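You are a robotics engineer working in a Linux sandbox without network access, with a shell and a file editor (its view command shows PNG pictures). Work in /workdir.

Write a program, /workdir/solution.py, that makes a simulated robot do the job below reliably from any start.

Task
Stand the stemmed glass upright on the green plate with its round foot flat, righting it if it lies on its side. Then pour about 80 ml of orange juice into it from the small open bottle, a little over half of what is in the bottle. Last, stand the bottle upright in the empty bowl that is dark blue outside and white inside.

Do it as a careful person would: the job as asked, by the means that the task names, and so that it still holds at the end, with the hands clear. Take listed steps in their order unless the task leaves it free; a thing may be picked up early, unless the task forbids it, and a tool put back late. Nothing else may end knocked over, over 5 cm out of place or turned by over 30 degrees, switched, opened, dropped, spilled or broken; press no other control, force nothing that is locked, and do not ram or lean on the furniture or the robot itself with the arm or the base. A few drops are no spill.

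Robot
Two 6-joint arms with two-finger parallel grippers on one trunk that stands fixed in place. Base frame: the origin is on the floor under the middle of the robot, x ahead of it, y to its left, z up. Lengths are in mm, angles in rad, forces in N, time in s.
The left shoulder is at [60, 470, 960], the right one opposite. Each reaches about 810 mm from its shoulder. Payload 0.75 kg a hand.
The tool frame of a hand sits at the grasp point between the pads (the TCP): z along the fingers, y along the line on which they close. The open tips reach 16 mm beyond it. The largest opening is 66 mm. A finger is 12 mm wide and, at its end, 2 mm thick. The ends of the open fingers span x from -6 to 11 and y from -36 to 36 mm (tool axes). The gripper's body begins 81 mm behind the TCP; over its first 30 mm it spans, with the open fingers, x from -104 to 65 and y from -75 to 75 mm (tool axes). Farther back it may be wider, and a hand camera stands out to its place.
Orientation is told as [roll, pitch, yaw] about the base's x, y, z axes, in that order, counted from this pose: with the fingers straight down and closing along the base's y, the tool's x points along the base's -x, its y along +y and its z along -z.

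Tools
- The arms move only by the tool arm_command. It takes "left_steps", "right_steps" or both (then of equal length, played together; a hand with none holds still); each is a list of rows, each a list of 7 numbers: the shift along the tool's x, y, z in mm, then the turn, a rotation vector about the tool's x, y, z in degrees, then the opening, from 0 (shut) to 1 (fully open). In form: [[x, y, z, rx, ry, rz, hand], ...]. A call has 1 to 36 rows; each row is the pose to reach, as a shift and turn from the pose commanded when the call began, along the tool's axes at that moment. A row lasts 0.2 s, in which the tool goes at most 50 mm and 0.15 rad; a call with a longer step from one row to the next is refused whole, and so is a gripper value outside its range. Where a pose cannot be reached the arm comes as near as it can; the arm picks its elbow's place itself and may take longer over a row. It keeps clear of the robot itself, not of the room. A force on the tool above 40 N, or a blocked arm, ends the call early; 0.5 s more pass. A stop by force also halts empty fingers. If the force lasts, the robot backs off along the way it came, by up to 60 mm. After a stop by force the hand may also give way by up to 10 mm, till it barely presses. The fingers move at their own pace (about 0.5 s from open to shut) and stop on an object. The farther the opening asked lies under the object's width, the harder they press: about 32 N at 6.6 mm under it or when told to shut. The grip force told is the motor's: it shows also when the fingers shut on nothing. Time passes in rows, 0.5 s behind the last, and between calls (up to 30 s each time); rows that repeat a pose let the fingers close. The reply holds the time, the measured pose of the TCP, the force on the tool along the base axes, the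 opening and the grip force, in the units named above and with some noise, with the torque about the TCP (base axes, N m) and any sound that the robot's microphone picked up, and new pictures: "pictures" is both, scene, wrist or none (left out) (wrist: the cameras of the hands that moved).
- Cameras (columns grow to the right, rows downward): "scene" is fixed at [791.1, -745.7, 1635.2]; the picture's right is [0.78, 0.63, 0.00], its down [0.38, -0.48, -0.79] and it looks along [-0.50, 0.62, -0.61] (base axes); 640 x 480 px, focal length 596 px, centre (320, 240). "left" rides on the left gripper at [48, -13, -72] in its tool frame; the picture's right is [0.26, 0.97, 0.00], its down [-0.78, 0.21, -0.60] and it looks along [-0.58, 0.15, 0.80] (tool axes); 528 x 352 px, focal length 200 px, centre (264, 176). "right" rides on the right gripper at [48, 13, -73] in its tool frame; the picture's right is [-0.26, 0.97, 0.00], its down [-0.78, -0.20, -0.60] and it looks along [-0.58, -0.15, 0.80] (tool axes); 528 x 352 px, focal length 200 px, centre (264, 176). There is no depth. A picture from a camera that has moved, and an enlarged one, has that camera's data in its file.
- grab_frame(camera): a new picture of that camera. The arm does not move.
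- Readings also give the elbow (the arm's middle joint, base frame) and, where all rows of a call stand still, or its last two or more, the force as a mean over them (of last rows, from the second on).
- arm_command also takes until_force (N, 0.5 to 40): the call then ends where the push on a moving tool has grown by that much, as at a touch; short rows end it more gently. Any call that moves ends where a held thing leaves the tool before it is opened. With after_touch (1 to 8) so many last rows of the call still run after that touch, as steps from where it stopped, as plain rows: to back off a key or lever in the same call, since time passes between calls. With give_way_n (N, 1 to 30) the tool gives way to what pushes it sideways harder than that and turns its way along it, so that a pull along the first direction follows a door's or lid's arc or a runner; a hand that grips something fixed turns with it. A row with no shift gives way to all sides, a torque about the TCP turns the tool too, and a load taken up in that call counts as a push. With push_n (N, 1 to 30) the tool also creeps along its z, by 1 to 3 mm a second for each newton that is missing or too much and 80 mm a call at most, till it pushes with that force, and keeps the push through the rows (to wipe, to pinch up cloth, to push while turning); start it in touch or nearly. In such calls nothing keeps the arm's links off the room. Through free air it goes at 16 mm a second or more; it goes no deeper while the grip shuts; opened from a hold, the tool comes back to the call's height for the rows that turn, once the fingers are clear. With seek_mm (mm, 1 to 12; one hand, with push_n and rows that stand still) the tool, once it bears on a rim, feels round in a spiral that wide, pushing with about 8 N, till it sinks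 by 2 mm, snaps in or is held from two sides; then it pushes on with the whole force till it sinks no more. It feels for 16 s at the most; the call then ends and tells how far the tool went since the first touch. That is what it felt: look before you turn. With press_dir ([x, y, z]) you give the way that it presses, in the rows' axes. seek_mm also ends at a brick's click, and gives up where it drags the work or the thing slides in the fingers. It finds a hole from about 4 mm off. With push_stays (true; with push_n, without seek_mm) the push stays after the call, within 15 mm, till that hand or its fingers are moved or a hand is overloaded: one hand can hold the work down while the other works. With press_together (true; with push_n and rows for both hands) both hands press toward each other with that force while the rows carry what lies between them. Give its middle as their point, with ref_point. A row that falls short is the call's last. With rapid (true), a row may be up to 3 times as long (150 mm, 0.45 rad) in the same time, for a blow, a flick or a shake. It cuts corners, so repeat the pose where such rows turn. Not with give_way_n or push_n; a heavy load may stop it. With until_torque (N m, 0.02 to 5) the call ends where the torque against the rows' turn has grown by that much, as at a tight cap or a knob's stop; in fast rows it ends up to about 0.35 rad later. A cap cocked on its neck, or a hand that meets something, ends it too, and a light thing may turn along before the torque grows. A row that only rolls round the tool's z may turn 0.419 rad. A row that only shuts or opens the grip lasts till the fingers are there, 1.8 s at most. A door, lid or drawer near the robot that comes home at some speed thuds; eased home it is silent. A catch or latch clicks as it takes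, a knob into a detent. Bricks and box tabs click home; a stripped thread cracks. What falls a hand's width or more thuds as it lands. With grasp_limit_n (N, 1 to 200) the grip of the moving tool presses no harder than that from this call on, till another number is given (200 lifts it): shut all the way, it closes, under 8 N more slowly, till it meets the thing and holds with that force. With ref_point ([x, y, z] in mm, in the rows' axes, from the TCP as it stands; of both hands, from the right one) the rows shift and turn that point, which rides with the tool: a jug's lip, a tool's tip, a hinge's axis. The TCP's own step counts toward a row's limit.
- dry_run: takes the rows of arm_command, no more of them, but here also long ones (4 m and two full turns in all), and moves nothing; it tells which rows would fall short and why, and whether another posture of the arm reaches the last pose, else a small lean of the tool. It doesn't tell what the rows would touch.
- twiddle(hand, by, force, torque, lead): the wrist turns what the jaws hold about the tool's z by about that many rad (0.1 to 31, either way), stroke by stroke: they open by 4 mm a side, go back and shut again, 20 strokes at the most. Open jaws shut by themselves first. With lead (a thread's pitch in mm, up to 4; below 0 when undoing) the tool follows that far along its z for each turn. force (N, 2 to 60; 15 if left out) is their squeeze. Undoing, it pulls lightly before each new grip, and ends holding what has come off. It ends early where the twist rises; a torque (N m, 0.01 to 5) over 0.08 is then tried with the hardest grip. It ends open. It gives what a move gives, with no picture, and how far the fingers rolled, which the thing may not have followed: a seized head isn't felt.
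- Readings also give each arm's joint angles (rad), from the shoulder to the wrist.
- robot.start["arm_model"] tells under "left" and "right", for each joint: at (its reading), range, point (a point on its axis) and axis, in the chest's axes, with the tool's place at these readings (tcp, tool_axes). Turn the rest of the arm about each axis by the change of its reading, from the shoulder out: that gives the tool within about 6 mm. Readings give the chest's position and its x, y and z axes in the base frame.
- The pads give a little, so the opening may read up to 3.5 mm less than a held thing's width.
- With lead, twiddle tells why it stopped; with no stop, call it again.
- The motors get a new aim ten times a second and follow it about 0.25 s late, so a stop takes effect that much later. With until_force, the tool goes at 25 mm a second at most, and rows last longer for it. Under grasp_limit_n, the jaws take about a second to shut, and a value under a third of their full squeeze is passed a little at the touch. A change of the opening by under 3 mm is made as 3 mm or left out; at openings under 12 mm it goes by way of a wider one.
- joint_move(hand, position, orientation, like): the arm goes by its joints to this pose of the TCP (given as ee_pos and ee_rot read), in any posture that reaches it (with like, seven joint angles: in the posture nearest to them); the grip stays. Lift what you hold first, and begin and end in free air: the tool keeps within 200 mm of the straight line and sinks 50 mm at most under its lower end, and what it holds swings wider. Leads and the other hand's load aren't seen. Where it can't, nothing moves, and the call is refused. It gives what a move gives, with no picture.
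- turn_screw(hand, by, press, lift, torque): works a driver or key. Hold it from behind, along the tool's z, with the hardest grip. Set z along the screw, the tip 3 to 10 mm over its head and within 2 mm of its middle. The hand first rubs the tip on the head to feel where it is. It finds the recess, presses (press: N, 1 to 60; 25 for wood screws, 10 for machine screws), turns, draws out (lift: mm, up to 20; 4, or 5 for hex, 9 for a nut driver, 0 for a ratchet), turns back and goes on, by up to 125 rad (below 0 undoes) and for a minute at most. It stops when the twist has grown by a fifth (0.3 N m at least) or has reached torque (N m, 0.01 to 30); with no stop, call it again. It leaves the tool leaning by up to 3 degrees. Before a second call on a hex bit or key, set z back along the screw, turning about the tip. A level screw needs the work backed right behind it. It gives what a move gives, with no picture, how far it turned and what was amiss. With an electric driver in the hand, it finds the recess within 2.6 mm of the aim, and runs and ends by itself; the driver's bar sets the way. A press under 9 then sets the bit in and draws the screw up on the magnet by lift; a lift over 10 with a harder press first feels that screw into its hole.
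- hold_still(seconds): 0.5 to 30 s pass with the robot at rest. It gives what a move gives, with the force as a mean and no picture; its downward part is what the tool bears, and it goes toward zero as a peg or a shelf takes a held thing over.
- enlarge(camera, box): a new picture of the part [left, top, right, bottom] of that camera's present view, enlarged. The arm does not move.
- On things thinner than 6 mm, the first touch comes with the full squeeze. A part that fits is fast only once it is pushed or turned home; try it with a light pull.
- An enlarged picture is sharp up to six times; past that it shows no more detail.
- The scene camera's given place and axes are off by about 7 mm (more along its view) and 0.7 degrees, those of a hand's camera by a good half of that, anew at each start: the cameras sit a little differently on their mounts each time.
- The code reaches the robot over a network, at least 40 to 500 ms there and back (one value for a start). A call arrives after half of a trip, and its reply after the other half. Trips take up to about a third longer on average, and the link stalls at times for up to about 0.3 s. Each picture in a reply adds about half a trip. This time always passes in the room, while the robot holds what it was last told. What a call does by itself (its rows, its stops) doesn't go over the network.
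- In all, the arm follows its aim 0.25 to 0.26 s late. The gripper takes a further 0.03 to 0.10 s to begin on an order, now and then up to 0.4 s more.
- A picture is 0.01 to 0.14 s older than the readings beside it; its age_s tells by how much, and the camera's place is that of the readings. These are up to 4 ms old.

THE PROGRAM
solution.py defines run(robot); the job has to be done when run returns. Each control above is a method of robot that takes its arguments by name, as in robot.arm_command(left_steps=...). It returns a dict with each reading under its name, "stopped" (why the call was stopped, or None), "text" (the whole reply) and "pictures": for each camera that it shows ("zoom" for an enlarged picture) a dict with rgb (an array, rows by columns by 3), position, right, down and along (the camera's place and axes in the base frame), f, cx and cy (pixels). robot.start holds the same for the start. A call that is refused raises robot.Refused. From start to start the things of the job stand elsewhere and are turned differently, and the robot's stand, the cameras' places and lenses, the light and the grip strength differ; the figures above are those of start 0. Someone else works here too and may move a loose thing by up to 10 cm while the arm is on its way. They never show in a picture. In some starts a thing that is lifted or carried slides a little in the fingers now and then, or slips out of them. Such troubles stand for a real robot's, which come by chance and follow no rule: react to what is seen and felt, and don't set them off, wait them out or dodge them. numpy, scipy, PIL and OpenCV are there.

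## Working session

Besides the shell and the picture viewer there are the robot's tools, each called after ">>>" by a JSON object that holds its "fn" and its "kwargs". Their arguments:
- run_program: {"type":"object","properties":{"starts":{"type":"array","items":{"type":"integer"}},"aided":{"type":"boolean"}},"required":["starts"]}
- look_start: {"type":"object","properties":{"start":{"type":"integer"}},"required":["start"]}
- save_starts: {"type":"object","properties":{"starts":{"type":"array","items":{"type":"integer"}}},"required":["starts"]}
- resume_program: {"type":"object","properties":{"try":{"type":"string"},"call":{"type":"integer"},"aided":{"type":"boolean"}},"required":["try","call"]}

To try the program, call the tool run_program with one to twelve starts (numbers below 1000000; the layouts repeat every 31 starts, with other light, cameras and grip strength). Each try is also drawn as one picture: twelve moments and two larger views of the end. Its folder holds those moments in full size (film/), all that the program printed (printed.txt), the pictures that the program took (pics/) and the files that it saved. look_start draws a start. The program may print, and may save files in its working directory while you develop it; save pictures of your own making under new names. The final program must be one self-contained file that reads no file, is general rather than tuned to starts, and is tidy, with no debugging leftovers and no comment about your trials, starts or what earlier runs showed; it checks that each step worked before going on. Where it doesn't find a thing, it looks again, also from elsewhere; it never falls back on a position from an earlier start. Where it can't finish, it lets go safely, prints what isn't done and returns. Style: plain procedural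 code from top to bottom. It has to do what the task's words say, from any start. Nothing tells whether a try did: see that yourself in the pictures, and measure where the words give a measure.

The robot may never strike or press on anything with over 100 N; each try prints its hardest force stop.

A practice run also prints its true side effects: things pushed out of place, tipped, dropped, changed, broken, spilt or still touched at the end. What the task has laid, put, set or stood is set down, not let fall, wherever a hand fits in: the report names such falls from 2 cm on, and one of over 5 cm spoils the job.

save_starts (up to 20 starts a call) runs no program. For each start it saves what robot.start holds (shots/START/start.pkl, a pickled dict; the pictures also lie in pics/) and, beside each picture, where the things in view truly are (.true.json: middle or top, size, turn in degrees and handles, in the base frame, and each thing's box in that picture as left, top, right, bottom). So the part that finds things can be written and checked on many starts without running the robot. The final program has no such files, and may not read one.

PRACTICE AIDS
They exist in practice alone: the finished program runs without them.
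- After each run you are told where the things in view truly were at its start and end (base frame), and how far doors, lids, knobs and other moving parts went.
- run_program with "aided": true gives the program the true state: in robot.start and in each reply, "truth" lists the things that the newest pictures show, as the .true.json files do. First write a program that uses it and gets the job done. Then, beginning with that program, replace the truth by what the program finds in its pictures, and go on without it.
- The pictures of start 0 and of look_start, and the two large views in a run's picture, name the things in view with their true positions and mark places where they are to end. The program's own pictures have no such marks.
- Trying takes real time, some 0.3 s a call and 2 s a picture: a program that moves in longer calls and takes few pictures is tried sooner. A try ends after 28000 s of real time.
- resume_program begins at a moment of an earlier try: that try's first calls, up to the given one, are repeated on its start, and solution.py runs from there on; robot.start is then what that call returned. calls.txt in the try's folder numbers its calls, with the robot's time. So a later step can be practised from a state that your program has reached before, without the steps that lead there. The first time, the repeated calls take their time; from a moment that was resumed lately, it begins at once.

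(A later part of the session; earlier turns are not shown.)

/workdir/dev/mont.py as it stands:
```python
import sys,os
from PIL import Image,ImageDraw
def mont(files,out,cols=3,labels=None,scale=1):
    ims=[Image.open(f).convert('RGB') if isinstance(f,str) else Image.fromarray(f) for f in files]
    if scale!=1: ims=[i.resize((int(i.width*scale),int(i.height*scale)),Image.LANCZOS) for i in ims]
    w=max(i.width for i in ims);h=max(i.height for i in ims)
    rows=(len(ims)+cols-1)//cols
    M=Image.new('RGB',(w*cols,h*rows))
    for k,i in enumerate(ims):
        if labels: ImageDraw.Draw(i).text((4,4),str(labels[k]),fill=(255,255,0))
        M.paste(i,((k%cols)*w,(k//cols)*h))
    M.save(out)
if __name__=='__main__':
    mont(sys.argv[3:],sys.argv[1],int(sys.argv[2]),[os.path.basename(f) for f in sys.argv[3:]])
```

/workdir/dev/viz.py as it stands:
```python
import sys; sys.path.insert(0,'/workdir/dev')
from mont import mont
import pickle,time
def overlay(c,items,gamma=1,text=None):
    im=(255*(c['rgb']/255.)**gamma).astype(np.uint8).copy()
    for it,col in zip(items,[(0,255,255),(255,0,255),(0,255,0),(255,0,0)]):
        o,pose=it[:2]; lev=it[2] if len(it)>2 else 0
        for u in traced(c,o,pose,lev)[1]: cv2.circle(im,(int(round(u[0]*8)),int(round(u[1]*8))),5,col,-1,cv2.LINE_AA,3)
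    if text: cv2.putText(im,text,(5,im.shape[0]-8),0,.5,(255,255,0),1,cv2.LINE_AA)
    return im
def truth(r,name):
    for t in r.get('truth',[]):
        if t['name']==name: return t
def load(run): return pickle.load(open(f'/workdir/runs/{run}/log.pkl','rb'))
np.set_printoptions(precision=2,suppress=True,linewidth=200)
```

```bash
cd /workdir && cat src/d_task.py
```

```text
# ---------------------------------------------------------------- looking

def look_at(rig, camera, thing, pose, margin):
    return look(rig, camera, pose[0] + pose[1][:, 2] * thing.height / 2, 0.58 * thing.height + margin)


def see_thing(rig, camera, thing, pose, within, slack=0, spread=ANY_POSE):
    """The pose of the glass or the bottle, which is within some mm of a pose and some degrees of its lean.

    Where the spread leaves the juice's level free, that is noted too.
    """
    picture = look_at(rig, camera, thing, pose, within)
    grain = max(within / 12, 2.0)
    offsets = offsets_within(within, grain, np.arange(-within, within + 1, grain))
    middle = UP * thing.height / 2
    leans = np.unique(offsets_within(slack, 6) * (np.array(spread[3:6]) > FIXED), axis=0)
    turns = [turn(np.radians(lean) @ sight_axes(picture, pose[0]).T @ pose[1]) for lean in leans]
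    levels = [rig.level] + [level for level in LEVELS if abs(level - rig.level) < spread[6]]
    guesses = [(compose(pose, (middle - axes @ middle, axes)), level) for axes in turns for level in levels]
    pose, level, match = thing.search(picture, guesses, offsets, grain, spread)
    if match < thing.match:
        raise Trouble(f"the {thing.name} is not where it was")
    rig.level = level
    return pose


def on_counter(position):
    return np.array([position[0], position[1], COUNTER])


def see_dish(rig, hand, dish):
    """Notes and gives the place of the plate or the bowl. As it stands level, it puts the hand's camera right."""
    place = rig.place[dish.name]
    for within in (50, 170):
        pose = find_dish(look(rig, hand, place + UP * dish.rim[1], dish.rim[0] + within), dish, place, within, 5)
        if pose is not None:
            level = (on_counter(pose[0]), swing(pose[1][:, 2], UP) @ pose[1])
            rig.trim[hand] = compose(compose(level, inverse(pose)), rig.trim[hand])
            rig.place[dish.name] = level[0]
            return level[0]
    raise Trouble(f"the {dish.name} is not where it was")


def watch(rig, hand, place, height=245, azimuth=None):
    """Puts a hand where its camera has a clear view of a place on the counter and of what is over it.

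    It looks the way that the arm points or, as nearly as it reaches, toward a given azimuth.
    """
    own = bearing(hand, place)
    wanted = own if azimuth is None else azimuth
    views = [(a, distance) for a in np.linspace(wanted, own, 10) for distance in range(220, 560, 20)]
    views.sort(key=lambda view: abs(view[0] - wanted) + view[1] / 10)
    ways = ([(place - heading(a) * distance + UP * height, hand_axes(a, 30 + 5500 / distance))] for a, distance in views)
    travel(rig, hand, first_in_reach(hand, ways)[0])


def survey(rig, find, name):
    """Seeks a thing all over the counter: by the scene camera, then by the hands' cameras."""
    found = find("scene", look(rig, "scene", *WORKSPACE))
    for hand, y in (("left", 100), ("right", -200), ("left", 350), ("right", -450)):
        if found is None and hand != rig.holder:
            watch(rig, hand, np.array([500, y, COUNTER]))
            found = find(hand, look(rig, hand, *WORKSPACE))
            rest(rig, hand)
    if found is None:
        raise Trouble(f"the {name} was not found")
    return found


def seek_dish(rig, dish):
    """Notes and gives the place of the plate or the bowl, roughly."""
    def find(camera, picture):
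        return find_dish(picture, dish, *WORKSPACE, 2 if camera == "scene" else 5)
    rig.place[dish.name] = on_counter(survey(rig, find, dish.name)[0])
    return rig.place[dish.name]


def bottle_standing(rig, camera, place, within):
    """Pose, level and match of the bottle, standing on the counter or in a dish within some mm of a place."""
    levels = [rig.level] if rig.full else range(50, 90, 10)
    guesses = [((on_counter(place), yawed(a)), level) for a in range(0, 90, 15) for level in levels]
    picture = look_at(rig, camera, BOTTLE, guesses[0][0], within)
    spread = (20, 20, 15, 3, FIXED if camera == "scene" else 3, 8, FIXED if rig.full else 5)
    return search_bottle(picture, guesses, offsets_within(within, 4, range(-24, 25, 8)), 4, spread)


def seek_bottle(rig):
    """The pose of the standing bottle, roughly."""
    def find(camera, picture):
        colour, offsets = orangeness(picture), offsets_within(WORKSPACE[1], 6)
        guess = ((WORKSPACE[0], np.eye(3)), rig.level or 60)
        for (place, _), _ in likeliest([guess], offsets, 15, lambda p, l: juice_contrast(picture, colour, p, l, offsets, 6), 4):
            bottle, _, match = bottle_standing(rig, camera, place, 30)
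            if match > BOTTLE.match + 0.1:
                return bottle
    return survey(rig, find, "bottle")


def seek_glass(rig):
    """The pose of the glass, roughly. It is faint, so it is sought patch by patch, beginning beside the plate."""
    turns = [np.eye(3)] + [yawed(a) @ turn([0, np.radians(81), 0]) for a in range(0, 360, 10)]
    offsets = offsets_within(130, 4, (-14, 0, 14))
    for camera in ("scene", "right"):
        for patch in sorted(offsets_within(350, 170), key=np.linalg.norm):
            middle = rig.place["plate"] + patch + [0, -150, 52]
            if camera == "right":
                view = drawn_back((middle - [0, 60, 0], hand_axes(90, 92)), 190)
                if posture("right", view) is None:
                    continue
                travel(rig, "right", view)
            guesses = [((middle - axes[:, 2] * GLASS_HEIGHT / 2 + UP * 28 * axes[2, 2] ** 2, axes), 0) for axes in turns]
            glass, _, match = search_glass(look(rig, camera, middle, 190), guesses, offsets, 4, (20, 20, 20, 5, 5, 5, 1))
            if match > GLASS.match + 0.04:
                return glass
    raise Trouble("the glass was not found")


# ---------------------------------------------------------------- holding

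def take(rig, hand, thing, pose, grasp_on, stops, spread=ANY_POSE):
    """Leads the open fingers round a thing by sight, shuts them, and gives its pose in the hand.

    grasp_on gives the grasp for a pose of the thing. The hand looks from two distances before the
    grasp, and goes on from the second only when it stands truly in line. Because of the joints' play
    it comes to each look from behind, as it does to the grasp.
    """
    grasp = grasp_on(pose)
    for distance, within in ((stops[0], 36), (stops[1], 20), *[(stops[1], 14)] * 3):
        stop = drawn_back(grasp, distance)
        if within > 14:
            glide(rig, hand, stop, 130)
        else:
            aim = aim_for(rig, hand, stop)
            glide(rig, hand, drawn_back(aim, 25), 130)
            glide(rig, hand, aim, 130)
        settle(rig, hand, stop, rounds=1 if distance == stops[0] else 3)
        pose = see_thing(rig, hand, thing, pose, within, 0, spread)
        position, axes = grasp_on(pose)
        grasp = position, (axes if distance == stops[0] or np.linalg.norm(turn_of(axes.T @ grasp[1])) > 0.1 else grasp[1])
        miss = compose(inverse(hand_pose(rig.reading, hand)), drawn_back(grasp, stops[1]))[0]
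        if abs(miss[1]) < 4 and np.linalg.norm(miss) < 9:
            break
    else:
        raise Trouble(f"the fingers did not get in line with the {thing.name}")
    settle(rig, hand, grasp, 60)
    held = compose(inverse(hand_pose(rig.reading, hand)), pose)
    set_grip(rig, hand, 0.0)
    if abs(grip_width(rig, hand) - thing.width) > 4.5:
        raise Trouble(f"the fingers did not close on the {thing.name} as they should")
    return between_pads(held)


def between_pads(held):
    """A thing's pose in the hand as the shut fingers leave it: in their middle and square to their pads."""
    dip, grip = angle(held[1][:, 2], UP) - 90, grip_height(held)
    axes = hand_axes(0, dip).T
    return (held[0] + held[1][:, 2] * grip) * [1, 0, 1] - axes[:, 2] * grip, axes


def held_pose(rig):
    return compose(hand_pose(rig.reading, rig.holder), rig.held)


def grip_height(held):
    """How far up a thing the fingers hold it."""
    return -held[0] @ held[1][:, 2]


def lift(rig, hand, thing, held, height):
    """Lifts what has just been grasped, and notes where it was taken from."""
    rig.holder, rig.thing, rig.held = hand, thing, held
    rig.taken_from = hand_pose(rig.reading, hand)
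    glide(rig, hand, raised(rig.aim[hand], height), 110)


def withdraw(rig, hand):
    """Opens a hand without letting it sink, draws it back along its fingers and takes it clear of the counter."""
    if hand == rig.holder:
        rig.holder = None
    rig.opening[hand] = 1.0
    follow(rig, hand, [raised(rig.aim[hand], 8)] * 5)
    glide_in_reach(rig, hand, [raised(drawn_back(rig.aim[hand], distance), 0.15 * distance) for distance in (120, 90, 60)], 90)
    rest(rig, hand)


def steer(rig, dish, offset, stages, axis=UP):
    """Steers the held thing by the other hand's camera, which watches it and a dish.

    The thing's base is to come to an offset from the dish's middle and its axis along the given
    one. The stages are heights over that goal, each with the error that may be left there. Gives
    the hand's pose at the goal, and the thing's pose from the hand as that camera tells it.
    """
    hand, watcher = rig.holder, OTHER[rig.holder]
    held, within, slack, stage = rig.held, 60, 12, 0
    for attempt in range(10):
        expected = rig.place[dish.name]
        place = see_dish(rig, watcher, dish)
        if level_distance(place, expected) > (60 if attempt == 0 else 12):
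            raise Trouble(f"the {dish.name} has been moved")
        now = hand_pose(rig.reading, hand)
        thing = see_thing(rig, watcher, rig.thing, compose(now, held), within, slack, rig.thing.from_afar)
        held, within, slack = compose(inverse(now), thing), 24, 6
        righting = swing(thing[1][:, 2], axis)
        goal = in_arm_plane(hand, (place + offset + righting @ (now[0] - thing[0]), righting @ now[1]))
        height, error = stages[stage]
        miss = thing[0] - place - offset - UP * height
        if np.hypot(*miss[:2]) < error and abs(miss[2]) < error + 3 and angle(thing[1][:, 2], axis) < 4.5:
            stage += 1
        if stage == len(stages):
            return goal, held
        settle(rig, hand, raised(goal, stages[stage][0]), plane=True, rounds=4)
    raise Trouble(f"the {rig.thing.name} did not come to its place by the {dish.name}")


def stand_in(rig, dish, lean=0.0):
    """Stands the held thing in the middle of a dish.

    If it has to come down leaning away from the hand, by lean rad, it is then rocked back onto its foot.
    """
    hand, ahead = rig.holder, heading(bearing(rig.holder, rig.place[dish.name]))
    edge = GLASS_RINGS[0][0] * np.sin(lean)
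    stages = ((dish.rim[1] + 10, 9), (0.47 * dish.rim[1], 5))
    goal, _ = steer(rig, dish, UP * (dish.floor + edge), stages, UP * np.cos(lean) + ahead * np.sin(lean))
    settle(rig, hand, raised(goal, 9), 50, plane=True, rounds=2)
    touch_down(rig, hand, goal[0][2])
    if edge > 2:
        glide(rig, hand, (rig.aim[hand][0] - ahead * grip_height(rig.held) * np.sin(lean) - UP * edge, rig.aim[hand][1]), 20)
    withdraw(rig, hand)


# ---------------------------------------------------------------- the glass

def glass_approach(glass):
    """The grasp on the stem, and the pose from which the hand looks at it first."""
    axis = glass[1][:, 2]
    stem = glass[0] + axis * GLASS_GRIP
    if angle(axis, UP) < 30:
        grasps = [facing("right", stem, GLASS_DIP)]
    else:
        axes = hand_axes(azimuth_of(axis), angle(axis, UP) + GLASS_DIP)
        grasps = [(stem, turn(axis * np.radians(lean)) @ axes) for lean in (0, 12, -12, 24, -24, 36, -36)]
    ways = ([pose, drawn_back(pose, back), raised(pose, 150)] for back in (140, 100) for pose in grasps)
    return first_in_reach("right", ways)[:2]


def pick_glass(rig):
    """Takes the glass by its stem with the right hand and lifts it."""
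    glass = seek_glass(rig)
    travel(rig, "right", glass_approach(glass)[1])
    glass = see_thing(rig, "right", GLASS, glass, 60, 9)
    lift(rig, "right", GLASS, take(rig, "right", GLASS, glass, lambda g: glass_approach(g)[0], (70, 25)), 140)


def glass_on_plate(rig):
    """Whether the left camera sees the glass standing flat on the plate's floor."""
    plate = see_dish(rig, "left", PLATE)
    try:
        glass = see_thing(rig, "left", GLASS, (plate + UP * PLATE.floor, np.eye(3)), 16)
    except Trouble:
        return False
    return level_distance(glass[0], plate) < 14 and angle(glass[1][:, 2], UP) < 4


def stand_glass(rig):
    """Takes the glass by its stem, rights it and stands it in the middle of the plate."""
    watch(rig, "left", seek_dish(rig, PLATE))
    plate = see_dish(rig, "left", PLATE)
    if rig.holder is None or rig.thing is BOTTLE:
        if rig.thing is not None and glass_on_plate(rig):
            return rest(rig, "left")
        if rig.holder is not None:
            put_back(rig)
            watch(rig, "left", plate)
        pick_glass(rig)
    over = plate + UP * (PLATE.floor + GLASS_GRIP + 85)
    if angle(held_pose(rig)[1][:, 2], UP) > 45:
        glide(rig, "right", facing("right", over + UP * 30, 70))
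    travel(rig, "right", facing("right", over, GLASS_DIP))
    axis = see_thing(rig, "left", GLASS, held_pose(rig), 60, 19)[1][:, 2] @ hand_pose(rig.reading, "right")[1]
    rig.held = compose((np.zeros(3), swing(rig.held[1][:, 2], axis)), rig.held)
    dip = angle(axis, UP) - 90
    settle(rig, "right", facing("right", over - UP * 25, max(dip, LEAST_DIP)), plane=True, rounds=1)
    stand_in(rig, PLATE, np.radians(max(LEAST_DIP - dip, 0)))
    if not glass_on_plate(rig):
        raise Trouble("the glass does not stand flat on the plate")
    rest(rig, "left")


# ---------------------------------------------------------------- the bottle

def squared(bottle, azimuth):
    """The same pose of the square bottle, with its x axis as near to an azimuth as can be."""
    return bottle[0], bottle[1] @ yawed(90 * round((azimuth - azimuth_of(bottle[1][:, 0])) / 90))


def bottle_grasp(bottle, height, dip):
    return compose(bottle, (UP * height, hand_axes(0, dip)))


def carrying_dip(place):
    """The steepest dip with which the left hand can lift the bottle out of the bowl at a place."""
    over = on_counter(place) + UP * (BOWL.rim[1] + CARRY_GRIP + 60)
    dips = [dip for dip in np.arange(CARRY_DIP, 30, -3) if posture("left", facing("left", over, dip)) is not None]
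    if not dips:
        raise Trouble("a place lies beyond the left arm's reach")
    return dips[0]


def take_bottle(rig, hand, bottle, height, dip, spread=ANY_POSE):
    return take(rig, hand, BOTTLE, bottle, lambda pose: bottle_grasp(pose, height, dip), (85, 46), spread)


def pick_bottle(rig):
    """Takes the standing bottle with the left hand, high up by two faces, and lifts it."""
    bottle = seek_bottle(rig)
    bottle, dip = squared(bottle, bearing("left", bottle[0])), carrying_dip(bottle[0])
    travel(rig, "left", drawn_back(bottle_grasp((on_counter(bottle[0]), bottle[1]), CARRY_GRIP + 20, dip), 140))
    found, level, match = bottle_standing(rig, "left", bottle[0], 70)
    if match < BOTTLE.match + 0.1:
        raise Trouble("the bottle is not where it was")
    rig.level = level
    lift(rig, "left", BOTTLE, take_bottle(rig, "left", squared(found, azimuth_of(bottle[1][:, 0])), CARRY_GRIP, dip), 160)


def hand_over(rig):
    """Passes the bottle to the right hand, which takes it low by the two free faces.

    Notes where each of the two arms reads the bottle to be.
    """
    travel(rig, "left", compose((HANDOVER, yawed(HANDOVER_AZIMUTHS["left"])), inverse(rig.held)))
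    bottle = squared(held_pose(rig), HANDOVER_AZIMUTHS["right"])
    travel(rig, "right", drawn_back(bottle_grasp(bottle, POUR_GRIP, POUR_DIP), 130))
    bottle = see_thing(rig, "right", BOTTLE, bottle, 72, 6, POSE_AND_LEVEL)
    held = take_bottle(rig, "right", bottle, POUR_GRIP, POUR_DIP)
    rig.meeting["left"] = squared(held_pose(rig), HANDOVER_AZIMUTHS["right"])
    rig.holder, rig.held = "right", held
    rig.meeting["right"] = held_pose(rig)
    withdraw(rig, "left")


def hand_back(rig, dip):
    """Passes the bottle back to the left hand, where the two arms have met before."""
    pose = compose(rig.meeting["right"], inverse(rig.held))
    travel(rig, "right", raised(pose, 25))
    settle(rig, "right", pose)
    bottle = compose(rig.meeting["left"], compose(inverse(rig.meeting["right"]), held_pose(rig)))
    bottle = squared(bottle, HANDOVER_AZIMUTHS["left"])
    travel(rig, "left", drawn_back(bottle_grasp(bottle, CARRY_GRIP, dip), 130))
    rig.held = take_bottle(rig, "left", bottle, CARRY_GRIP, dip, SHIFT_ONLY)
    rig.holder = "left"
    withdraw(rig, "right")


def put_back(rig):
    """Sets down what a hand holds where it was taken from."""
    rest(rig, OTHER[rig.holder])
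    if rig.holder == "right" and rig.thing is BOTTLE:
        hand_back(rig, carrying_dip(rig.taken_from[0]))
    travel(rig, rig.holder, raised(rig.taken_from, 150))
    glide(rig, rig.holder, raised(rig.taken_from, 30), 100)
    touch_down(rig, rig.holder, rig.taken_from[0][2])
    withdraw(rig, rig.holder)


# ---------------------------------------------------------------- pouring

def note_slide(rig):
    """Notes how far up the right hand's fingers now hold the bottle, by its own camera."""
    picture = look_at(rig, "right", BOTTLE, held_pose(rig), 20)
    rig.held = compose(rig.held, (UP * (juice_floor(picture, held_pose(rig)) - JUICE_FLOOR), np.eye(3)))


def measure_juice(rig, held):
    """Notes the level in the bottle in the right hand, by the left camera. Takes and gives its pose from the hand."""
    now = hand_pose(rig.reading, "right")
    held = compose(inverse(now), see_thing(rig, "left", BOTTLE, compose(now, held), 12, 0, LEVEL_AT_REST))
    rig.full = rig.full or rig.level
    return held


def poured(rig):
    return max(rig.full - rig.level, 0) * ML_PER_MM


def pouring_place(rig):
    """Where the upright bottle's base has to be, from the plate's middle, for a roll of the hand to tip it over the glass."""
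    plate, grip = rig.place["plate"], grip_height(rig.held)
    aside = POUR_ASIDE + POUR_GRIP - grip
    ahead = -0.85 * (BOTTLE_HEIGHT - grip) * rig.held[1][2, 2]
    azimuth = bearing("right", plate) + np.degrees(np.arcsin(aside / level_distance(plate, SHOULDERS["right"])))
    return yawed(azimuth) @ [ahead, aside, PLATE.floor + GLASS_HEIGHT + POUR_ABOVE - grip]


def tilt_for(rig, millilitres):
    """The bottle's tilt at which some more of its juice runs out."""
    return np.interp(rig.level - millilitres / ML_PER_MM, *SPILLING)


def roll(rig):
    """How far the right hand is read to be rolled over, in degrees."""
    axes = hand_pose(rig.reading, "right")[1]
    return np.degrees(np.arctan2(axes[2, 1], -axes[2, 0]))


def tip(rig, tilt):
    """Rolls the bottle over to a tilt, slowly at the last, lets it run out, and rights it again."""
    upright = rig.aim["right"]
    for goal, speed in ((min(tilt - 5, tilt_for(rig, 0) - 12), 160), (tilt, 18)):
        glide(rig, "right", (upright[0], rig.aim["right"][1] @ yawed(goal - roll(rig))), speed)
    rig.robot.hold_still(seconds=3)
    glide(rig, "right", upright)


def pour(rig):
    """Pours in small helpings. After each, the level tells how far the bottle truly leant.

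    The left camera looks at it a little way back from the glass and from the front, where no finger hides the juice.
    """
    base = rig.place["plate"] + pouring_place(rig)
    azimuth = bearing("right", base)
    back = -POUR_BACK * heading(azimuth)
    travel(rig, "right", compose((base + back + UP * 60, yawed(azimuth)), inverse(rig.held)))
    watch(rig, "left", on_counter(base + back / 2), 285, azimuth - 140)
    if not glass_on_plate(rig):
        rig.step = 0
        raise Trouble("the glass no longer stands on the plate")
    note_slide(rig)
    goal, held = steer(rig, PLATE, pouring_place(rig) + back, [(0, 7)])
    waiting, plate, tilt = rig.aim["right"], rig.place["plate"], None
    for _ in range(12):
        held = measure_juice(rig, held)
        missing = WANTED_ML - poured(rig)
        if missing < 3:
            rest(rig, "left")
            return glide(rig, "right", raised(rig.aim["right"], 60), 80)
        if level_distance(see_dish(rig, "left", PLATE), plate) > 12:
            raise Trouble("the plate has been moved")
        helping = 0.0 if tilt is None else min(missing, 0.65 * missing + 5)
        tilt = tilt_for(rig, 0) if tilt is None else tilt + tilt_for(rig, helping) - tilt_for(rig, 0)
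        settle(rig, "right", (goal[0] - back, goal[1]), plane=True, rounds=2)
        tip(rig, tilt)
        rig.level -= helping / ML_PER_MM
        glide(rig, "right", waiting, 80)
    raise Trouble("the juice does not run as it should")


def serve_juice(rig):
    if rig.holder is None:
        pick_bottle(rig)
    if rig.holder == "left":
        hand_over(rig)
    pour(rig)


def stand_bottle(rig):
    """Stands the bottle in the middle of the bowl with the left hand."""
    if rig.holder is None:
        pick_bottle(rig)
    bowl = seek_dish(rig, BOWL)
    dip = carrying_dip(bowl)
    if rig.holder == "right":
        hand_back(rig, dip)
    travel(rig, "left", facing("left", bowl + UP * (BOWL.rim[1] + 50 + CARRY_GRIP), dip))
    watch(rig, "right", bowl)
    stand_in(rig, BOWL)
    bowl = see_dish(rig, "right", BOWL)
    guesses = [((bowl + UP * BOWL.floor, yawed(a)), rig.level) for a in range(0, 90, 15)]
    picture = look_at(rig, "right", BOTTLE, guesses[0][0], 30)
    bottle, _, match = search_bottle(picture, guesses, offsets_within(30, 3), 3, (20, 20, FIXED, 4, FIXED, 8, 3))
    if match < BOTTLE.match or level_distance(bottle[0], bowl) > 20 or angle(bottle[1][:, 2], UP) > 8:
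        raise Trouble("the bottle does not stand upright in the bowl")
    rest(rig, "right")


# ---------------------------------------------------------------- the job

def recover(rig):
    """After a trouble: notes a lost thing and takes the hands away, a held thing raised and the bottle upright."""
    rig.reading = rig.robot.hold_still(seconds=1)
    if rig.holder is not None and grip_width(rig, rig.holder) < 2.5:
        rig.holder = None
    for hand in sorted(HANDS, key=lambda hand: hand == rig.holder):
        try:
            if hand != rig.holder:
                withdraw(rig, hand)
            else:
                position, axes = rig.aim[hand]
                righting = swing(held_pose(rig)[1][:, 2], UP) if rig.thing is BOTTLE else np.eye(3)
                heights = np.linspace(np.clip(COUNTER + 250 - position[2], 0, 150), 0, 8)
                glide_in_reach(rig, hand, [raised((position, righting @ axes), height) for height in heights], 120)
                rest(rig, hand)
        except Trouble as trouble:
            print(f"While drawing back, {trouble}.")


def run(robot):
    rig = SimpleNamespace(robot=robot, reading=robot.start, aim={}, opening={}, mount={}, trim={},
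                          unrest=0.0, holder=None, thing=None, held=None, taken_from=None, meeting={},
                          step=0, place={}, level=0.0, full=0.0)
    for hand in HANDS:
        rig.aim[hand], rig.opening[hand], rig.trim[hand] = hand_pose(robot.start, hand), 1.0, UNMOVED
        rig.mount[hand] = true_mount(robot.start["pictures"][hand], rig.aim[hand])
    steps = ((stand_glass, "standing the glass on the plate"), (serve_juice, "pouring the juice"),
             (stand_bottle, "standing the bottle in the bowl"))
    for _ in range(TRIES):
        try:
            while rig.step < len(steps):
                steps[rig.step][0](rig)
                rig.step += 1
            print(f"Done: the glass stands on the plate with about {poured(rig):.0f} ml in it, the bottle in the bowl.")
            return
        except Trouble as trouble:
            print(f"While {steps[rig.step][1]}: {trouble}.")
            recover(rig)
    try:
        if rig.holder is not None:
            put_back(rig)
    except Trouble as trouble:
        print(f"The {rig.thing.name} could not be put back: {trouble}.")
    print(f"Not done: {', '.join(name for _, name in steps[rig.step:])}. About {poured(rig):.0f} ml are poured.")
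```

```bash
cd /workdir && cat dev/tail.py && cat dev/lg.py dev/t9.py dev/lib.py dev/vm.py && python dev/lg.py 023_start13 | tail -60
```

```text
# ======================================================= DEV TAIL
import pickle, time, traceback, sys
np.set_printoptions(precision=1, suppress=True, linewidth=220)
_D = SimpleNamespace(log=[], out=None, n=0, truth={}, depth=0, t=0.0, rig=None, calls=0)
def note(*a):
    _print(*a, file=_D.out); _D.out.flush()
def _caller(skip=('follow','take_reply','look','call','wrapped','glide','travel','<lambda>','<listcomp>','search_glass','search_bottle','see_thing','look_at','find_dish','find','survey','see_dish','bottle_standing')):
    f = sys._getframe(1); names=[]
    while f and f.f_code.co_name != 'run':
        if f.f_code.co_name not in skip and not f.f_code.co_name.startswith('_'): names.append(f.f_code.co_name)
        f = f.f_back
    return '<'.join(names[:2])
class _Proxy:
    def __init__(s, robot):
        s._r = robot; s.start = robot.start; s.Refused = robot.Refused; s.calls=0
        _D.log.append(('start', {}, robot.start)); s._truth(robot.start)
    def _truth(s, r):
        for t in r.get('truth') or []: _D.truth[t['name']] = t
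    def __getattr__(s, name):
        def call(**kw):
            try: r = getattr(s._r, name)(**kw)
            except s._r.Refused as e:
                note('REFUSED', name, e); raise
            s.calls += 1; _D.calls = s.calls
            _D.log.append((_caller(), dict(kw, _name=name), r)); s._truth(r)
            _D.t = r.get('time', _D.t)
            if name == 'hold_still' and kw['seconds'] == 3 and _D.truth: _tipped()
            return r
        return call
_take_reply = take_reply
def take_reply(rig, hand, reply, aim):
    _D.rig = rig
    p, R = hand_pose(reply, hand)
    note('#%d %.1f %s %s at' % (rig.robot.calls, reply['time'], _caller(), hand[0]), p, 'err', p - aim[0], np.degrees(turn_of(R @ aim[1].T)), 'F', np.array(reply[hand + '_contact_force']).round(),
         'w', reply[hand + '_grip_width'], reply[hand + '_gripper_force'], 'q4,5 %.2f %.2f' % tuple(reply[hand + '_joint angles'][4:6]), reply['stopped'] or '',
         ' | '.join(l for l in reply['text'].split('\n') if not l.startswith(('left_', 'right_', 'time', 'chest')) and 'joints allow' not in l))
    _take_reply(rig, hand, reply, aim)
def _draw(c, items, text):
    im = c['rgb'].copy()
    for (o, pose, lev), col in zip(items, [(0, 255, 255), (255, 0, 255)]):
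        for u in traced(c, o, pose, lev)[1]: cv2.circle(im, (int(round(u[0] * 8)), int(round(u[1] * 8))), 7, col, -1, cv2.LINE_AA, 3)
    _D.n += 1
    cv2.putText(im, '%d %s' % (_D.n, text), (5, im.shape[0] - 8), 0, .5, (255, 255, 0), 1, cv2.LINE_AA)
    cv2.imwrite('v%03d.jpg' % _D.n, im[..., ::-1], [1, 88])
def _off(outline, pose):
    name, h = {'gl': ('coupe glass', 77), 'bo': ('juice bottle', 64), 'pl': ('side plate', 10)}[outline.__name__[:2]]
    if outline.__name__.startswith('bowl'): name, h = 'cereal bowl', 34
    t = _D.truth.get(name)
    return '' if t is None else 'off %s' % (pose[0] + pose[1][:, 2] * h - t['centre']).round()
def _say(tag, picture, outline, pose, level, match, t0, args):
    z = pose[1][:, 2]
    _draw(picture, [(outline, pose, level)], '%s %s %.2f' % (_caller(), outline.__name__[:-8], match))
    note('   v%d %s %s %s' % (_D.n, _caller(), tag, outline.__name__[:-8]), pose[0], 'tilt %.1f az %.0f yaw %.1f level %.1f m %.2f (%.1fs)' % (angle(z, UP), azimuth_of(z), azimuth_of(pose[1][:, 0]) % 90, level, match, time.process_time() - t0), _off(outline, pose))
    _D.log.append(('fit', dict(truth=dict(_D.truth), call=_D.calls, v=_D.n, tag=tag, who=_caller(), outline=outline.__name__, picture=picture, args=args), dict(pose=pose, level=level, match=match)))
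def _wrap(fn, outline):
    def wrapped(picture, *a, **k):
        t0 = time.process_time(); r = fn(picture, *a, **k)
        _say('search', picture, outline, *r, t0, a)
        return r
    return wrapped
search_glass, search_bottle = _wrap(search_glass, glass_outline), _wrap(search_bottle, bottle_outline)
GLASS.search, BOTTLE.search = search_glass, search_bottle
_find_dish = find_dish
def find_dish(picture, dish, *a, **k):
    t0 = time.process_time(); r = _find_dish(picture, dish, *a, **k)
    def outline(*_): return ring(*dish.rim, 120)
    outline.__name__ = dish.name + '_outline'
    if r is None:
        _draw(picture, [], 'no dish'); note('   v%d %s no %s' % (_D.n, _caller(), dish.name))
        _D.log.append(('fit', dict(v=_D.n, tag='dish', who=_caller(), outline=outline.__name__, picture=picture, args=a), None))
    else: _say('dish', picture, outline, r, 0, 0, t0, a)
    return r
def _tipped():
    rig = _D.rig
    _draw(look(rig, 'scene', rig.place['plate'] + UP * 150, 130), [], 'tipped')
    b, g = _D.truth.get('juice bottle'), _D.truth.get('coupe glass')
    note('   TIPPED v%d read %.1f true %s' % (_D.n, roll(rig), b.get('tilt')), 'mouth-glass', (np.array(b['centre']) + 64 * held_pose(rig)[1][:, 2] - g['centre'] - UP * 77) @ yawed(azimuth_of(rig.aim['right'][1][:, 2])))
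_measure_juice = measure_juice
def _held(rig):
    return 'tcp in thing %s dip %.1f' % (-rig.held[0] @ rig.held[1], angle(rig.held[1][:, 2], UP) - 90)
def measure_juice(rig, *a):
    r = _measure_juice(rig, *a)
    note('   POURED %.1f level %.1f full %.1f' % (poured(rig), rig.level, rig.full), _held(rig))
    return r
def _t(name):
    t = _D.truth.get(name) or {}
    return '%s tilt %s' % (t.get('centre'), t.get('tilt'))
def _peek(rig, tag, name):
    _draw(look(rig, 'scene', np.array(_D.truth[name]['centre']), 130), [], tag)
    note('   %s v%d' % (tag, _D.n), name, _t(name), 'plate', _t('side plate'), 'bowl', _t('cereal bowl'))
_set_grip = set_grip
def set_grip(rig, hand, opening):
    name = 'coupe glass' if rig.step == 0 else 'juice bottle'
    if _D.truth: _peek(rig, 'OPEN', name)
    _set_grip(rig, hand, opening)
    if _D.truth: _peek(rig, 'SHUT', name)
_touch_down = touch_down
def touch_down(rig, hand, height):
    name = 'coupe glass' if rig.thing is GLASS else 'juice bottle'
    if _D.truth: _peek(rig, 'ABOVE', name)
    _touch_down(rig, hand, height)
    if _D.truth: _peek(rig, 'DOWN', name)
    note('   touch %.1f' % (hand_pose(rig.reading, hand)[0][2] - height), 'aim', rig.aim[hand][0] - hand_pose(rig.reading, hand)[0])
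def _final_level(rig):
    t = _D.truth['juice bottle']; c = np.array(t['centre']); pic = look(rig, 'scene', c, 80); c = np.array(_D.truth['juice bottle']['centre'])
    g = [((c - UP * 64, yawed(t['yaw'])), l) for l in (22, 28, 34, 40)]
    p, l, m = search_bottle(pic, g, offsets_within(40, 3, range(-30, 31, 6)), 3, (20, 20, 20, 3, FIXED if t.get('tilt', 0) < 2 else 3, 3, 5))
    note('   FINAL level %.1f -> %.1f ml (own %.1f) m %.2f' % (l, (rig.full - l) * ML_PER_MM, poured(rig), m), _t('juice bottle'), _t('cereal bowl'))
_stand_in = stand_in
def stand_in(rig, dish, lean=0.0):
    note('   HELD', rig.thing.name, _held(rig), 'lean %.1f' % np.degrees(lean))
    _stand_in(rig, dish, lean)
TRIES = 3
_print = print
def print(*a, **k):
    _print(*a, **k)
    if 'file' not in k: note('!!', *a)
_run = run
def run(robot):
    _D.out = open('dbg.txt', 'w')
    try:
        _run(_Proxy(robot))
        if _D.truth and _D.rig.level < _D.rig.full - 9: _final_level(_D.rig)
    except Exception:
        note(traceback.format_exc()); print(traceback.format_exc().strip().split('\n')[-1])
    pickle.dump(_D.log, open('log.pkl', 'wb'))
    _D.out.close()
"lg.py run [from_call] [to_call] [-m]: compact log (fits, notes; -m adds moves)"
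import sys,re,glob
d=glob.glob(f'/workdir/runs/{sys.argv[1]}')[0]; a=[x for x in sys.argv[2:] if not x.startswith('-')]
lo=int(a[0]) if a else 0; hi=int(a[1]) if len(a)>1 else 10**9; mv='-m' in sys.argv; n=0
for l in open(d+'/dbg.txt'):
    l=l.rstrip(); m=re.match(r'#(\d+)',l)
    if m: n=int(m.group(1))
    if not lo<=n<=hi: continue
    if m and not mv: continue
    if ' dish ' in l and '-d' not in sys.argv: continue
    if 'touch_down' in l and '-t' not in sys.argv: continue
    l=re.sub(r'stops so far.*','',l); l=re.sub(r'\(\d+\.\ds\) ','',l); l=re.sub(r'(\d)\.(?=[\s\]])',r'\1',l); l=re.sub(r'\[\s+','[',l); l=re.sub(r'\s+',' ',l); l=l.replace('search ','').replace('np.float64','')
    l=re.sub(r'<\w+','',l); l=re.sub(r'(\.\d\d)\d+',r'\1',l)
    if m: l=re.sub(r'\] \[[^\]]*\] F','] F',l); l=re.sub(r'^(#\d+) [\d.]+',r'\1',l); l=re.sub(r'w ([\d.]+) [\d.]+',r'w\1',l)
    print(l[:170])
exec(open('/workdir/dev/lib.py').read())
items=[]
for run,vs in [(a.split(':')[0],list(map(int,a.split(':')[1].split(',')))) for a in sys.argv[1:]]:
    for m,r in fits(run):
        if m['v'] in vs:
            o=globals()[m['outline']]
            pic=m['picture']; u=traced(pic,o,r['pose'],r['level'])[1]; c=(u.min(0)+u.max(0))/2; h=(u.max(0)-u.min(0)).max()*.68; H,W=pic['rgb'].shape[:2]
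            lo=np.maximum(c-[h*.8,h],0).astype(int); hi=np.minimum(c+[h*.8,h],[W,H]).astype(int)
            c=magnified(pic,(*lo,*hi),440/(hi-lo).max(),.8); im=c['rgb'].copy()
            for u in traced(c,o,r['pose'],r['level'])[1][::2]: cv2.circle(im,(int(round(u[0]*8)),int(round(u[1]*8))),9,(0,255,255),-1,cv2.LINE_AA,3)
            cv2.putText(im,'%s v%d l%.0f m%.2f'%(run[-2:],m['v'],r['level'],r['match']),(4,16),0,.5,(255,255,0),1,cv2.LINE_AA)
            items.append(im)
show(items,min(4,len(items)),.9)
import sys,glob,pickle,time
sys.path.insert(0,'/workdir/dev')
exec(''.join(open(f).read() for f in sorted(glob.glob('/workdir/src/*.py'))))
exec(open('/workdir/dev/viz.py').read())
def fits(run): return [(m,r) for t,m,r in load(run) if t=='fit']
def show(items,cols=3,scale=1,out='/workdir/dev/v.png'): mont(items,out,cols,None,scale)
def desc(f): 
    p,l,m=f; z=p[1][:,2]
    return '%s tilt %.1f az %.0f yaw %.1f lev %.1f m %.2f'%(p[0].round(1),angle(z,UP),azimuth_of(z),azimuth_of(p[1][:,0])%90,l,m)
def magnified(pic,box,k,gamma=.7):
    x0,y0,x1,y1=box
    rgb=cv2.resize((255*(pic['rgb'][y0:y1,x0:x1]/255)**gamma).astype(np.uint8),None,fx=k,fy=k,interpolation=cv2.INTER_CUBIC)
    return dict(pic,rgb=rgb,f=pic['f']*k,cx=(pic['cx']-x0)*k,cy=(pic['cy']-y0)*k)
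def around(pic,outline,pose,level,size=640,pad=12):
    u=traced(pic,outline,pose,level)[1]; H,W=pic['rgb'].shape[:2]
    lo=np.maximum(u.min(0)-pad,0).astype(int); hi=np.minimum(u.max(0)+pad,[W,H]).astype(int)
    return magnified(pic,(*lo,*hi),size/(hi-lo).max())
def over(pic,outline,pose,level=0,size=640,text=None):
    c=around(pic,outline,pose,level,size); im=c['rgb'].copy()
    for u in traced(c,outline,pose,level)[1]: cv2.circle(im,(int(round(u[0]*8)),int(round(u[1]*8))),9,(0,255,255),-1,cv2.LINE_AA,3)
    if text: cv2.putText(im,text,(5,im.shape[0]-8),0,.5,(255,255,0),1,cv2.LINE_AA)
    return im
"vm.py run_dir first last [cols] [scale]: montage of overlays"
import sys,glob; sys.path.insert(0,'/workdir/dev')
from mont import mont
d=sys.argv[1]; d=sorted(glob.glob('/workdir/runs/*'))[int(d)] if d.startswith('-') else glob.glob(f'/workdir/runs/{d}')[0]
sel=sys.argv[2]
ids=list(range(int(sel.split('-')[0]),int(sel.split('-')[1])+1)) if '-' in sel else list(map(int,sel.split(',')))
import os
fs=[f for f in (f'{d}/v{i:03d}.jpg' for i in ids) if os.path.exists(f)]
mont(fs,'/workdir/dev/v.png',int(sys.argv[3]) if len(sys.argv)>3 else 3,None,float(sys.argv[4]) if len(sys.argv)>4 else 1)
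 v28 take bottle [304.2 124.8 1052.8] tilt 7.7 az -85 yaw 55.3 level 66.8 m 1.00 off [-25 12 10]
 v29 take bottle [303.2 125.1 1052.5] tilt 7.6 az -85 yaw 56.0 level 66.8 m 1.02 off [-26 13 10]
 OPEN v30 juice bottle [330.0, 104.0, 1106.0] tilt 5 plate [442.0, -256.0, 910.0] tilt 0 bowl [410.0, -39.0, 934.0] tilt 0
 SHUT v31 juice bottle [331.0, 105.0, 1105.0] tilt 6 plate [442.0, -256.0, 910.0] tilt 0 bowl [410.0, -39.0, 934.0] tilt 0
 v33 glass_on_plate glass [448.8 -262.9 905.6] tilt 0.8 az 81 yaw 0.0 level 66.8 m 0.33 off [5 -3 -0]
 v35 steer bottle [333.7 -259.4 1105.7] tilt 5.6 az 3 yaw 42.4 level 66.8 m 0.66 off [3 -9 0]
 v37 steer bottle [320.2 -228.3 1071.9] tilt 0.3 az 39 yaw 50.2 level 66.8 m 0.72 off [4 -0 5]
 v39 steer bottle [318.1 -236.7 1069 ] tilt 0.3 az -116 yaw 49.3 level 66.8 m 0.73 off [5 -1 5]
 v40 measure_juice bottle [317.9 -241.9 1065.1] tilt 0.6 az -162 yaw 46.6 level 69.7 m 0.76 off [4 -6 1]
 POURED 0.0 level 69.7 full 69.7 tcp in thing [-0.5 0 31.1] dip -0.4
 TIPPED v42 read 74.4 true 74 mouth-glass [5.4 14 69.2]
 v43 measure_juice bottle [318 -240.5 1067.1] tilt 0.4 az -98 yaw 44.1 level 69.7 m 0.78 off [4 -5 1]
 POURED 0.0 level 69.7 full 69.7 tcp in thing [-0.5 0 31.1] dip -0.4
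 TIPPED v45 read 83.0 true 83 mouth-glass [7.1 12.8 54.8]
 v46 measure_juice bottle [318.7 -241.8 1067.2] tilt 1.1 az -123 yaw 42.5 level 45.8 m 0.75 off [4 -7 0]
 POURED 45.8 level 45.8 full 69.7 tcp in thing [-0.5 0 31.1] dip -0.4
 TIPPED v48 read 87.3 true 87 mouth-glass [6.4 11.7 49 ]
 v49 measure_juice bottle [316.7 -247.7 1066.7] tilt 0.6 az -106 yaw 42.6 level 31.1 m 0.70 off [4 -12 -0]
 POURED 74.1 level 31.1 full 69.7 tcp in thing [-0.5 0 31.1] dip -0.4
 TIPPED v51 read 88.7 true 88 mouth-glass [6.4 11.6 47.4]
 v52 measure_juice bottle [317.5 -247.1 1068.7] tilt 0.8 az -69 yaw 44.4 level 26.9 m 0.71 off [4 -13 -0]
 POURED 82.2 level 26.9 full 69.7 tcp in thing [-0.5 0 31.1] dip -0.4
 v54 take bottle [359 82 1038] tilt 1.1 az -54 yaw 50.8 level 26.9 m 0.50 off [30 -24 2]
 v55 take bottle [348.9 85.5 1055.6] tilt 1.1 az -54 yaw 50.8 level 26.9 m 0.41 off [20 -20 22]
!! While standing the bottle in the bowl: the bottle is not where it was.
REFUSED joint_move it found no way there; nothing moved
!! While drawing back, the right arm did not get through: stopped in row 21 (right hand): the arm was blocked; the commanded pose is now the measured one.
 v57 take bottle [326.8 103.6 1037.6] tilt 1.5 az -67 yaw 51.2 level 26.9 m 0.48 off [-3 -4 2]
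 v58 take bottle [326.6 103 1036.3] tilt 1.5 az -67 yaw 51.2 level 26.9 m 0.49 off [-3 -5 1]
 OPEN v59 juice bottle [330.0, 106.0, 1098.0] tilt 5 plate [442.0, -256.0, 910.0] tilt 0 bowl [410.0, -39.0, 934.0] tilt 0
 SHUT v60 juice bottle [330.0, 105.0, 1097.0] tilt 5 plate [442.0, -256.0, 910.0] tilt 0 bowl [410.0, -39.0, 934.0] tilt 0
 HELD bottle tcp in thing [-0.7 0 79.5] dip 49.0 lean 0.0
 v62 steer bottle [421.4 -49 1007.6] tilt 5.4 az -45 yaw 29.8 level 26.9 m 0.89 off [26 -1 2]
 v64 steer bottle [438.4 -41.7 982.7] tilt 0.4 az 129 yaw 29.8 level 26.9 m 0.85 off [27 -2 2]
 v66 steer bottle [435 -41.1 941.4] tilt 0.8 az 126 yaw 29.6 level 26.9 m 0.68 off [25 -3 2]
 ABOVE v67 juice bottle [411.0, -36.0, 979.0] tilt 1 plate [442.0, -256.0, 910.0] tilt 0 bowl [410.0, -39.0, 934.0] tilt 0
 DOWN v68 juice bottle [412.0, -37.0, 972.0] tilt 0 plate [442.0, -256.0, 910.0] tilt 0 bowl [410.0, -39.0, 934.0] tilt 0
 touch 2.1 aim [0.8 0.3 0.9]
 v70 stand_bottle bottle [437.6 -38.3 908 ] tilt 0.2 az -44 yaw 26.8 level 25.8 m 0.41 off [26 -2 -0]
!! While standing the bottle in the bowl: the bottle does not stand upright in the bowl.
 v71 seek_bottle bottle [314.4 -367.7 886.1] tilt 0.0 az 28 yaw 48.2 level 26.9 m 0.29 off [-98 -331 -22]
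 v72 seek_bottle bottle [372.6 -359.2 864.4] tilt 0.8 az -38 yaw 44.9 level 26.9 m 0.25 off [-39 -323 -44]
 v73 seek_bottle bottle [400.8 -51.9 899.3] tilt 0.3 az 92 yaw 35.6 level 26.9 m 0.55 off [-11 -15 -9]
 v74 pick_bottle bottle [415.2 -42.5 904.3] tilt 1.5 az 133 yaw 37.5 level 26.9 m 0.63 off [2 -4 -4]
 v75 take bottle [411.6 -40.7 908.7] tilt 0.9 az 120 yaw 33.0 level 26.9 m 0.69 off [-1 -3 1]
 v76 take bottle [410 -38.8 907.8] tilt 3.9 az -65 yaw 32.5 level 26.9 m 0.61 off [-0 -6 -0]
 OPEN v77 juice bottle [412.0, -37.0, 972.0] tilt 0 plate [442.0, -256.0, 910.0] tilt 0 bowl [410.0, -39.0, 934.0] tilt 0
 SHUT v78 juice bottle [412.0, -38.0, 972.0] tilt 0 plate [442.0, -256.0, 910.0] tilt 0 bowl [410.0, -39.0, 934.0] tilt 0
 HELD bottle tcp in thing [-0.3 0 79.8] dip 43.9 lean 0.0
 v81 steer bottle [433.7 -26.6 976.6] tilt 10.7 az -44 yaw 39.8 level 26.9 m 0.80 off [42 14 -11]
 v83 steer bottle [423.5 -57.7 995.1] tilt 6.5 az 123 yaw 26.9 level 26.9 m 0.83 off [27 1 2]
 v85 steer bottle [439.4 -38.6 985.2] tilt 0.3 az -80 yaw 27.3 level 26.9 m 0.85 off [29 1 0]
 v87 steer bottle [433.3 -41 936.9] tilt 0.1 az 123 yaw 26.9 level 26.9 m 0.63 off [27 0 -0]
 ABOVE v88 juice bottle [408.0, -40.0, 983.0] tilt 2 plate [442.0, -256.0, 910.0] tilt 0 bowl [410.0, -39.0, 934.0] tilt 0
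 DOWN v89 juice bottle [410.0, -41.0, 972.0] tilt 2 plate [442.0, -256.0, 910.0] tilt 0 bowl [410.0, -39.0, 934.0] tilt 0
 touch 0.6 aim [-0.2 1.8 -1.2]
 v91 stand_bottle bottle [447 -30.4 908 ] tilt 2.4 az -44 yaw 29.0 level 16.0 m 0.55 off [37 8 -0]
!! Done: the glass stands on the plate with about 82 ml in it, the bottle in the bowl.
 v92 bottle [395.7 -60 888.7] tilt 0.4 az 130 yaw 33.4 level 25.5 m 0.53 off [-17 -20 -19]
 FINAL level 25.5 -> 85.0 ml (own 82.2) m 0.53 [412.0, -40.0, 972.0] tilt 0 [410.0, -39.0, 934.0] tilt 0
```

```bash
cd /workdir && python dev/vm.py 023_start3 58,60,61,62 4 0.8 && cp dev/v.png dev/v1.png && python dev/vm.py 023_start13 54,55,57,58,70,91 3 0.8 && python dev/lg.py 023_start13 -m | sed -n '/POURED 82/,/OPEN v59/p'
```

```text
 POURED 82.2 level 26.9 full 69.7 tcp in thing [-0.5 0 31.1] dip -0.4
#156 rest l at [230.8 297.6 1167.1] err [0.8 -2.4 -2.9] F [4 -6 11] w65.6 q4,5 0.01 1.43
#157 pour r at [298 -220.5 1164.4] err [2.6 2 -13.8] F [4 2 -10] w47.2 q4,5 -0.02 -0.32
#159 hand_back r at [305.7 119.4 1095.6] err [-0.2 -0.6 -12 ] F [-4 -15 0] w47.2 q4,5 0.61 -0.62
#160 settle r at [307.7 120.6 1088.1] err [1.5 -0 -6.6] F [1 3 5] w47.2 q4,5 0.58 -0.69
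#161 settle r at [306.1 120.3 1082.3] err [1.7 0.3 -6.9] F [0 3 4] w47.2 q4,5 0.57 -0.69
#162 hand_back l at [264.5 156.9 1213.1] err [-0.8 3.3 -7.7] F [-4 10 -10] w65.6 q4,5 -0.30 1.32
#163 take l at [285.1 135 1185.1] err [-2.7 -0.5 -1.1] F [-0 -2 8] w65.6 q4,5 -0.29 1.19
#164 settle l at [287.5 136 1183.2] err [-3 0 -4.2] F [-3 3 2] w65.6 q4,5 -0.29 1.19
 v54 take bottle [359 82 1038] tilt 1.1 az -54 yaw 50.8 level 26.9 m 0.50 off [30 -24 2]
#167 take l at [335.2 100.9 1144.3] err [-1.7 1.7 -9 ] F [-8 11 -8] w65.6 q4,5 -0.26 1.07
#168 settle l at [338.1 98.3 1153.9] err [-0.5 0.8 -8.3] F [-7 9 -6] w65.6 q4,5 -0.25 1.07
 v55 take bottle [348.9 85.5 1055.6] tilt 1.1 az -54 yaw 50.8 level 26.9 m 0.41 off [20 -20 22]
!! While standing the bottle in the bowl: the bottle is not where it was.
#172 withdraw l at [338.6 97.8 1162.6] err [0 0.3 -7.6] F [-8 12 -11] w65.6 q4,5 -0.25 1.09
#173 glide_in_reach l at [281.5 139.5 1263.8] err [3.6 -8.3 -15 ] F [2 1 -11] w65.6 q4,5 -0.28 1.48
#174 rest l at [231.6 297.9 1167.3] err [1.6 -2.1 -2.7] F [4 -7 10] w65.6 q4,5 -0.01 1.43
#175 glide_in_reach r at [305.5 126.3 1114.1] err [1.1 6.3 -35.9] F [-1 0 -10] w47.2 q4,5 0.88 -0.45
REFUSED joint_move it found no way there; nothing moved
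#176 rest r at [240.4 -264.3 1166.4] err [10.4 -4.3 -3.6] F [-16 11 -2] w47.2 q4,5 2.88 -0.30 stopped in row 21 (right hand): the arm was blocked; the commanded pose is n
!! While drawing back, the right arm did not get through: stopped in row 21 (right hand): the arm was blocked; the commanded pose is now the measured one.
#178 hand_back r at [307.5 118.8 1094.1] err [1.6 -1.2 -13.5] F [-4 -15 1] w47.2 q4,5 0.64 -0.62 
#179 settle r at [305.4 121.4 1091 ] err [1 0.2 -5.2] F [2 2 6] w47.2 q4,5 0.57 -0.68 
#180 settle r at [305.1 121.2 1081.9] err [0.2 1.4 -5.9] F [1 2 6] w47.2 q4,5 0.56 -0.70 
#181 hand_back l at [263.2 156.1 1213.1] err [-0.6 3.2 -7.5] F [-4 10 -10] w65.6 q4,5 -0.31 1.34 
#182 take l at [285.7 135.5 1185 ] err [-0.8 0.3 -0.9] F [-1 -1 8] w65.6 q4,5 -0.30 1.20 
 v57 take bottle [326.8 103.6 1037.6] tilt 1.5 az -67 yaw 51.2 level 26.9 m 0.48 off [-3 -4 2]
#185 take l at [303.5 119.2 1152.6] err [-1 -0.6 -0.4] F [1 -3 8] w65.6 q4,5 -0.30 1.09 
 v58 take bottle [326.6 103 1036.3] tilt 1.5 az -67 yaw 51.2 level 26.9 m 0.49 off [-3 -5 1]
#188 settle l at [327.2 102.1 1115.8] err [-1.2 0.3 -1.6] F [-0 -3 7] w65.6 q4,5 -0.30 0.96 
 OPEN v59 juice bottle [330.0, 106.0, 1098.0] tilt 5 plate [442.0, -256.0, 910.0] tilt 0 bowl [410.0, -39.0, 934.0] tilt 0
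```

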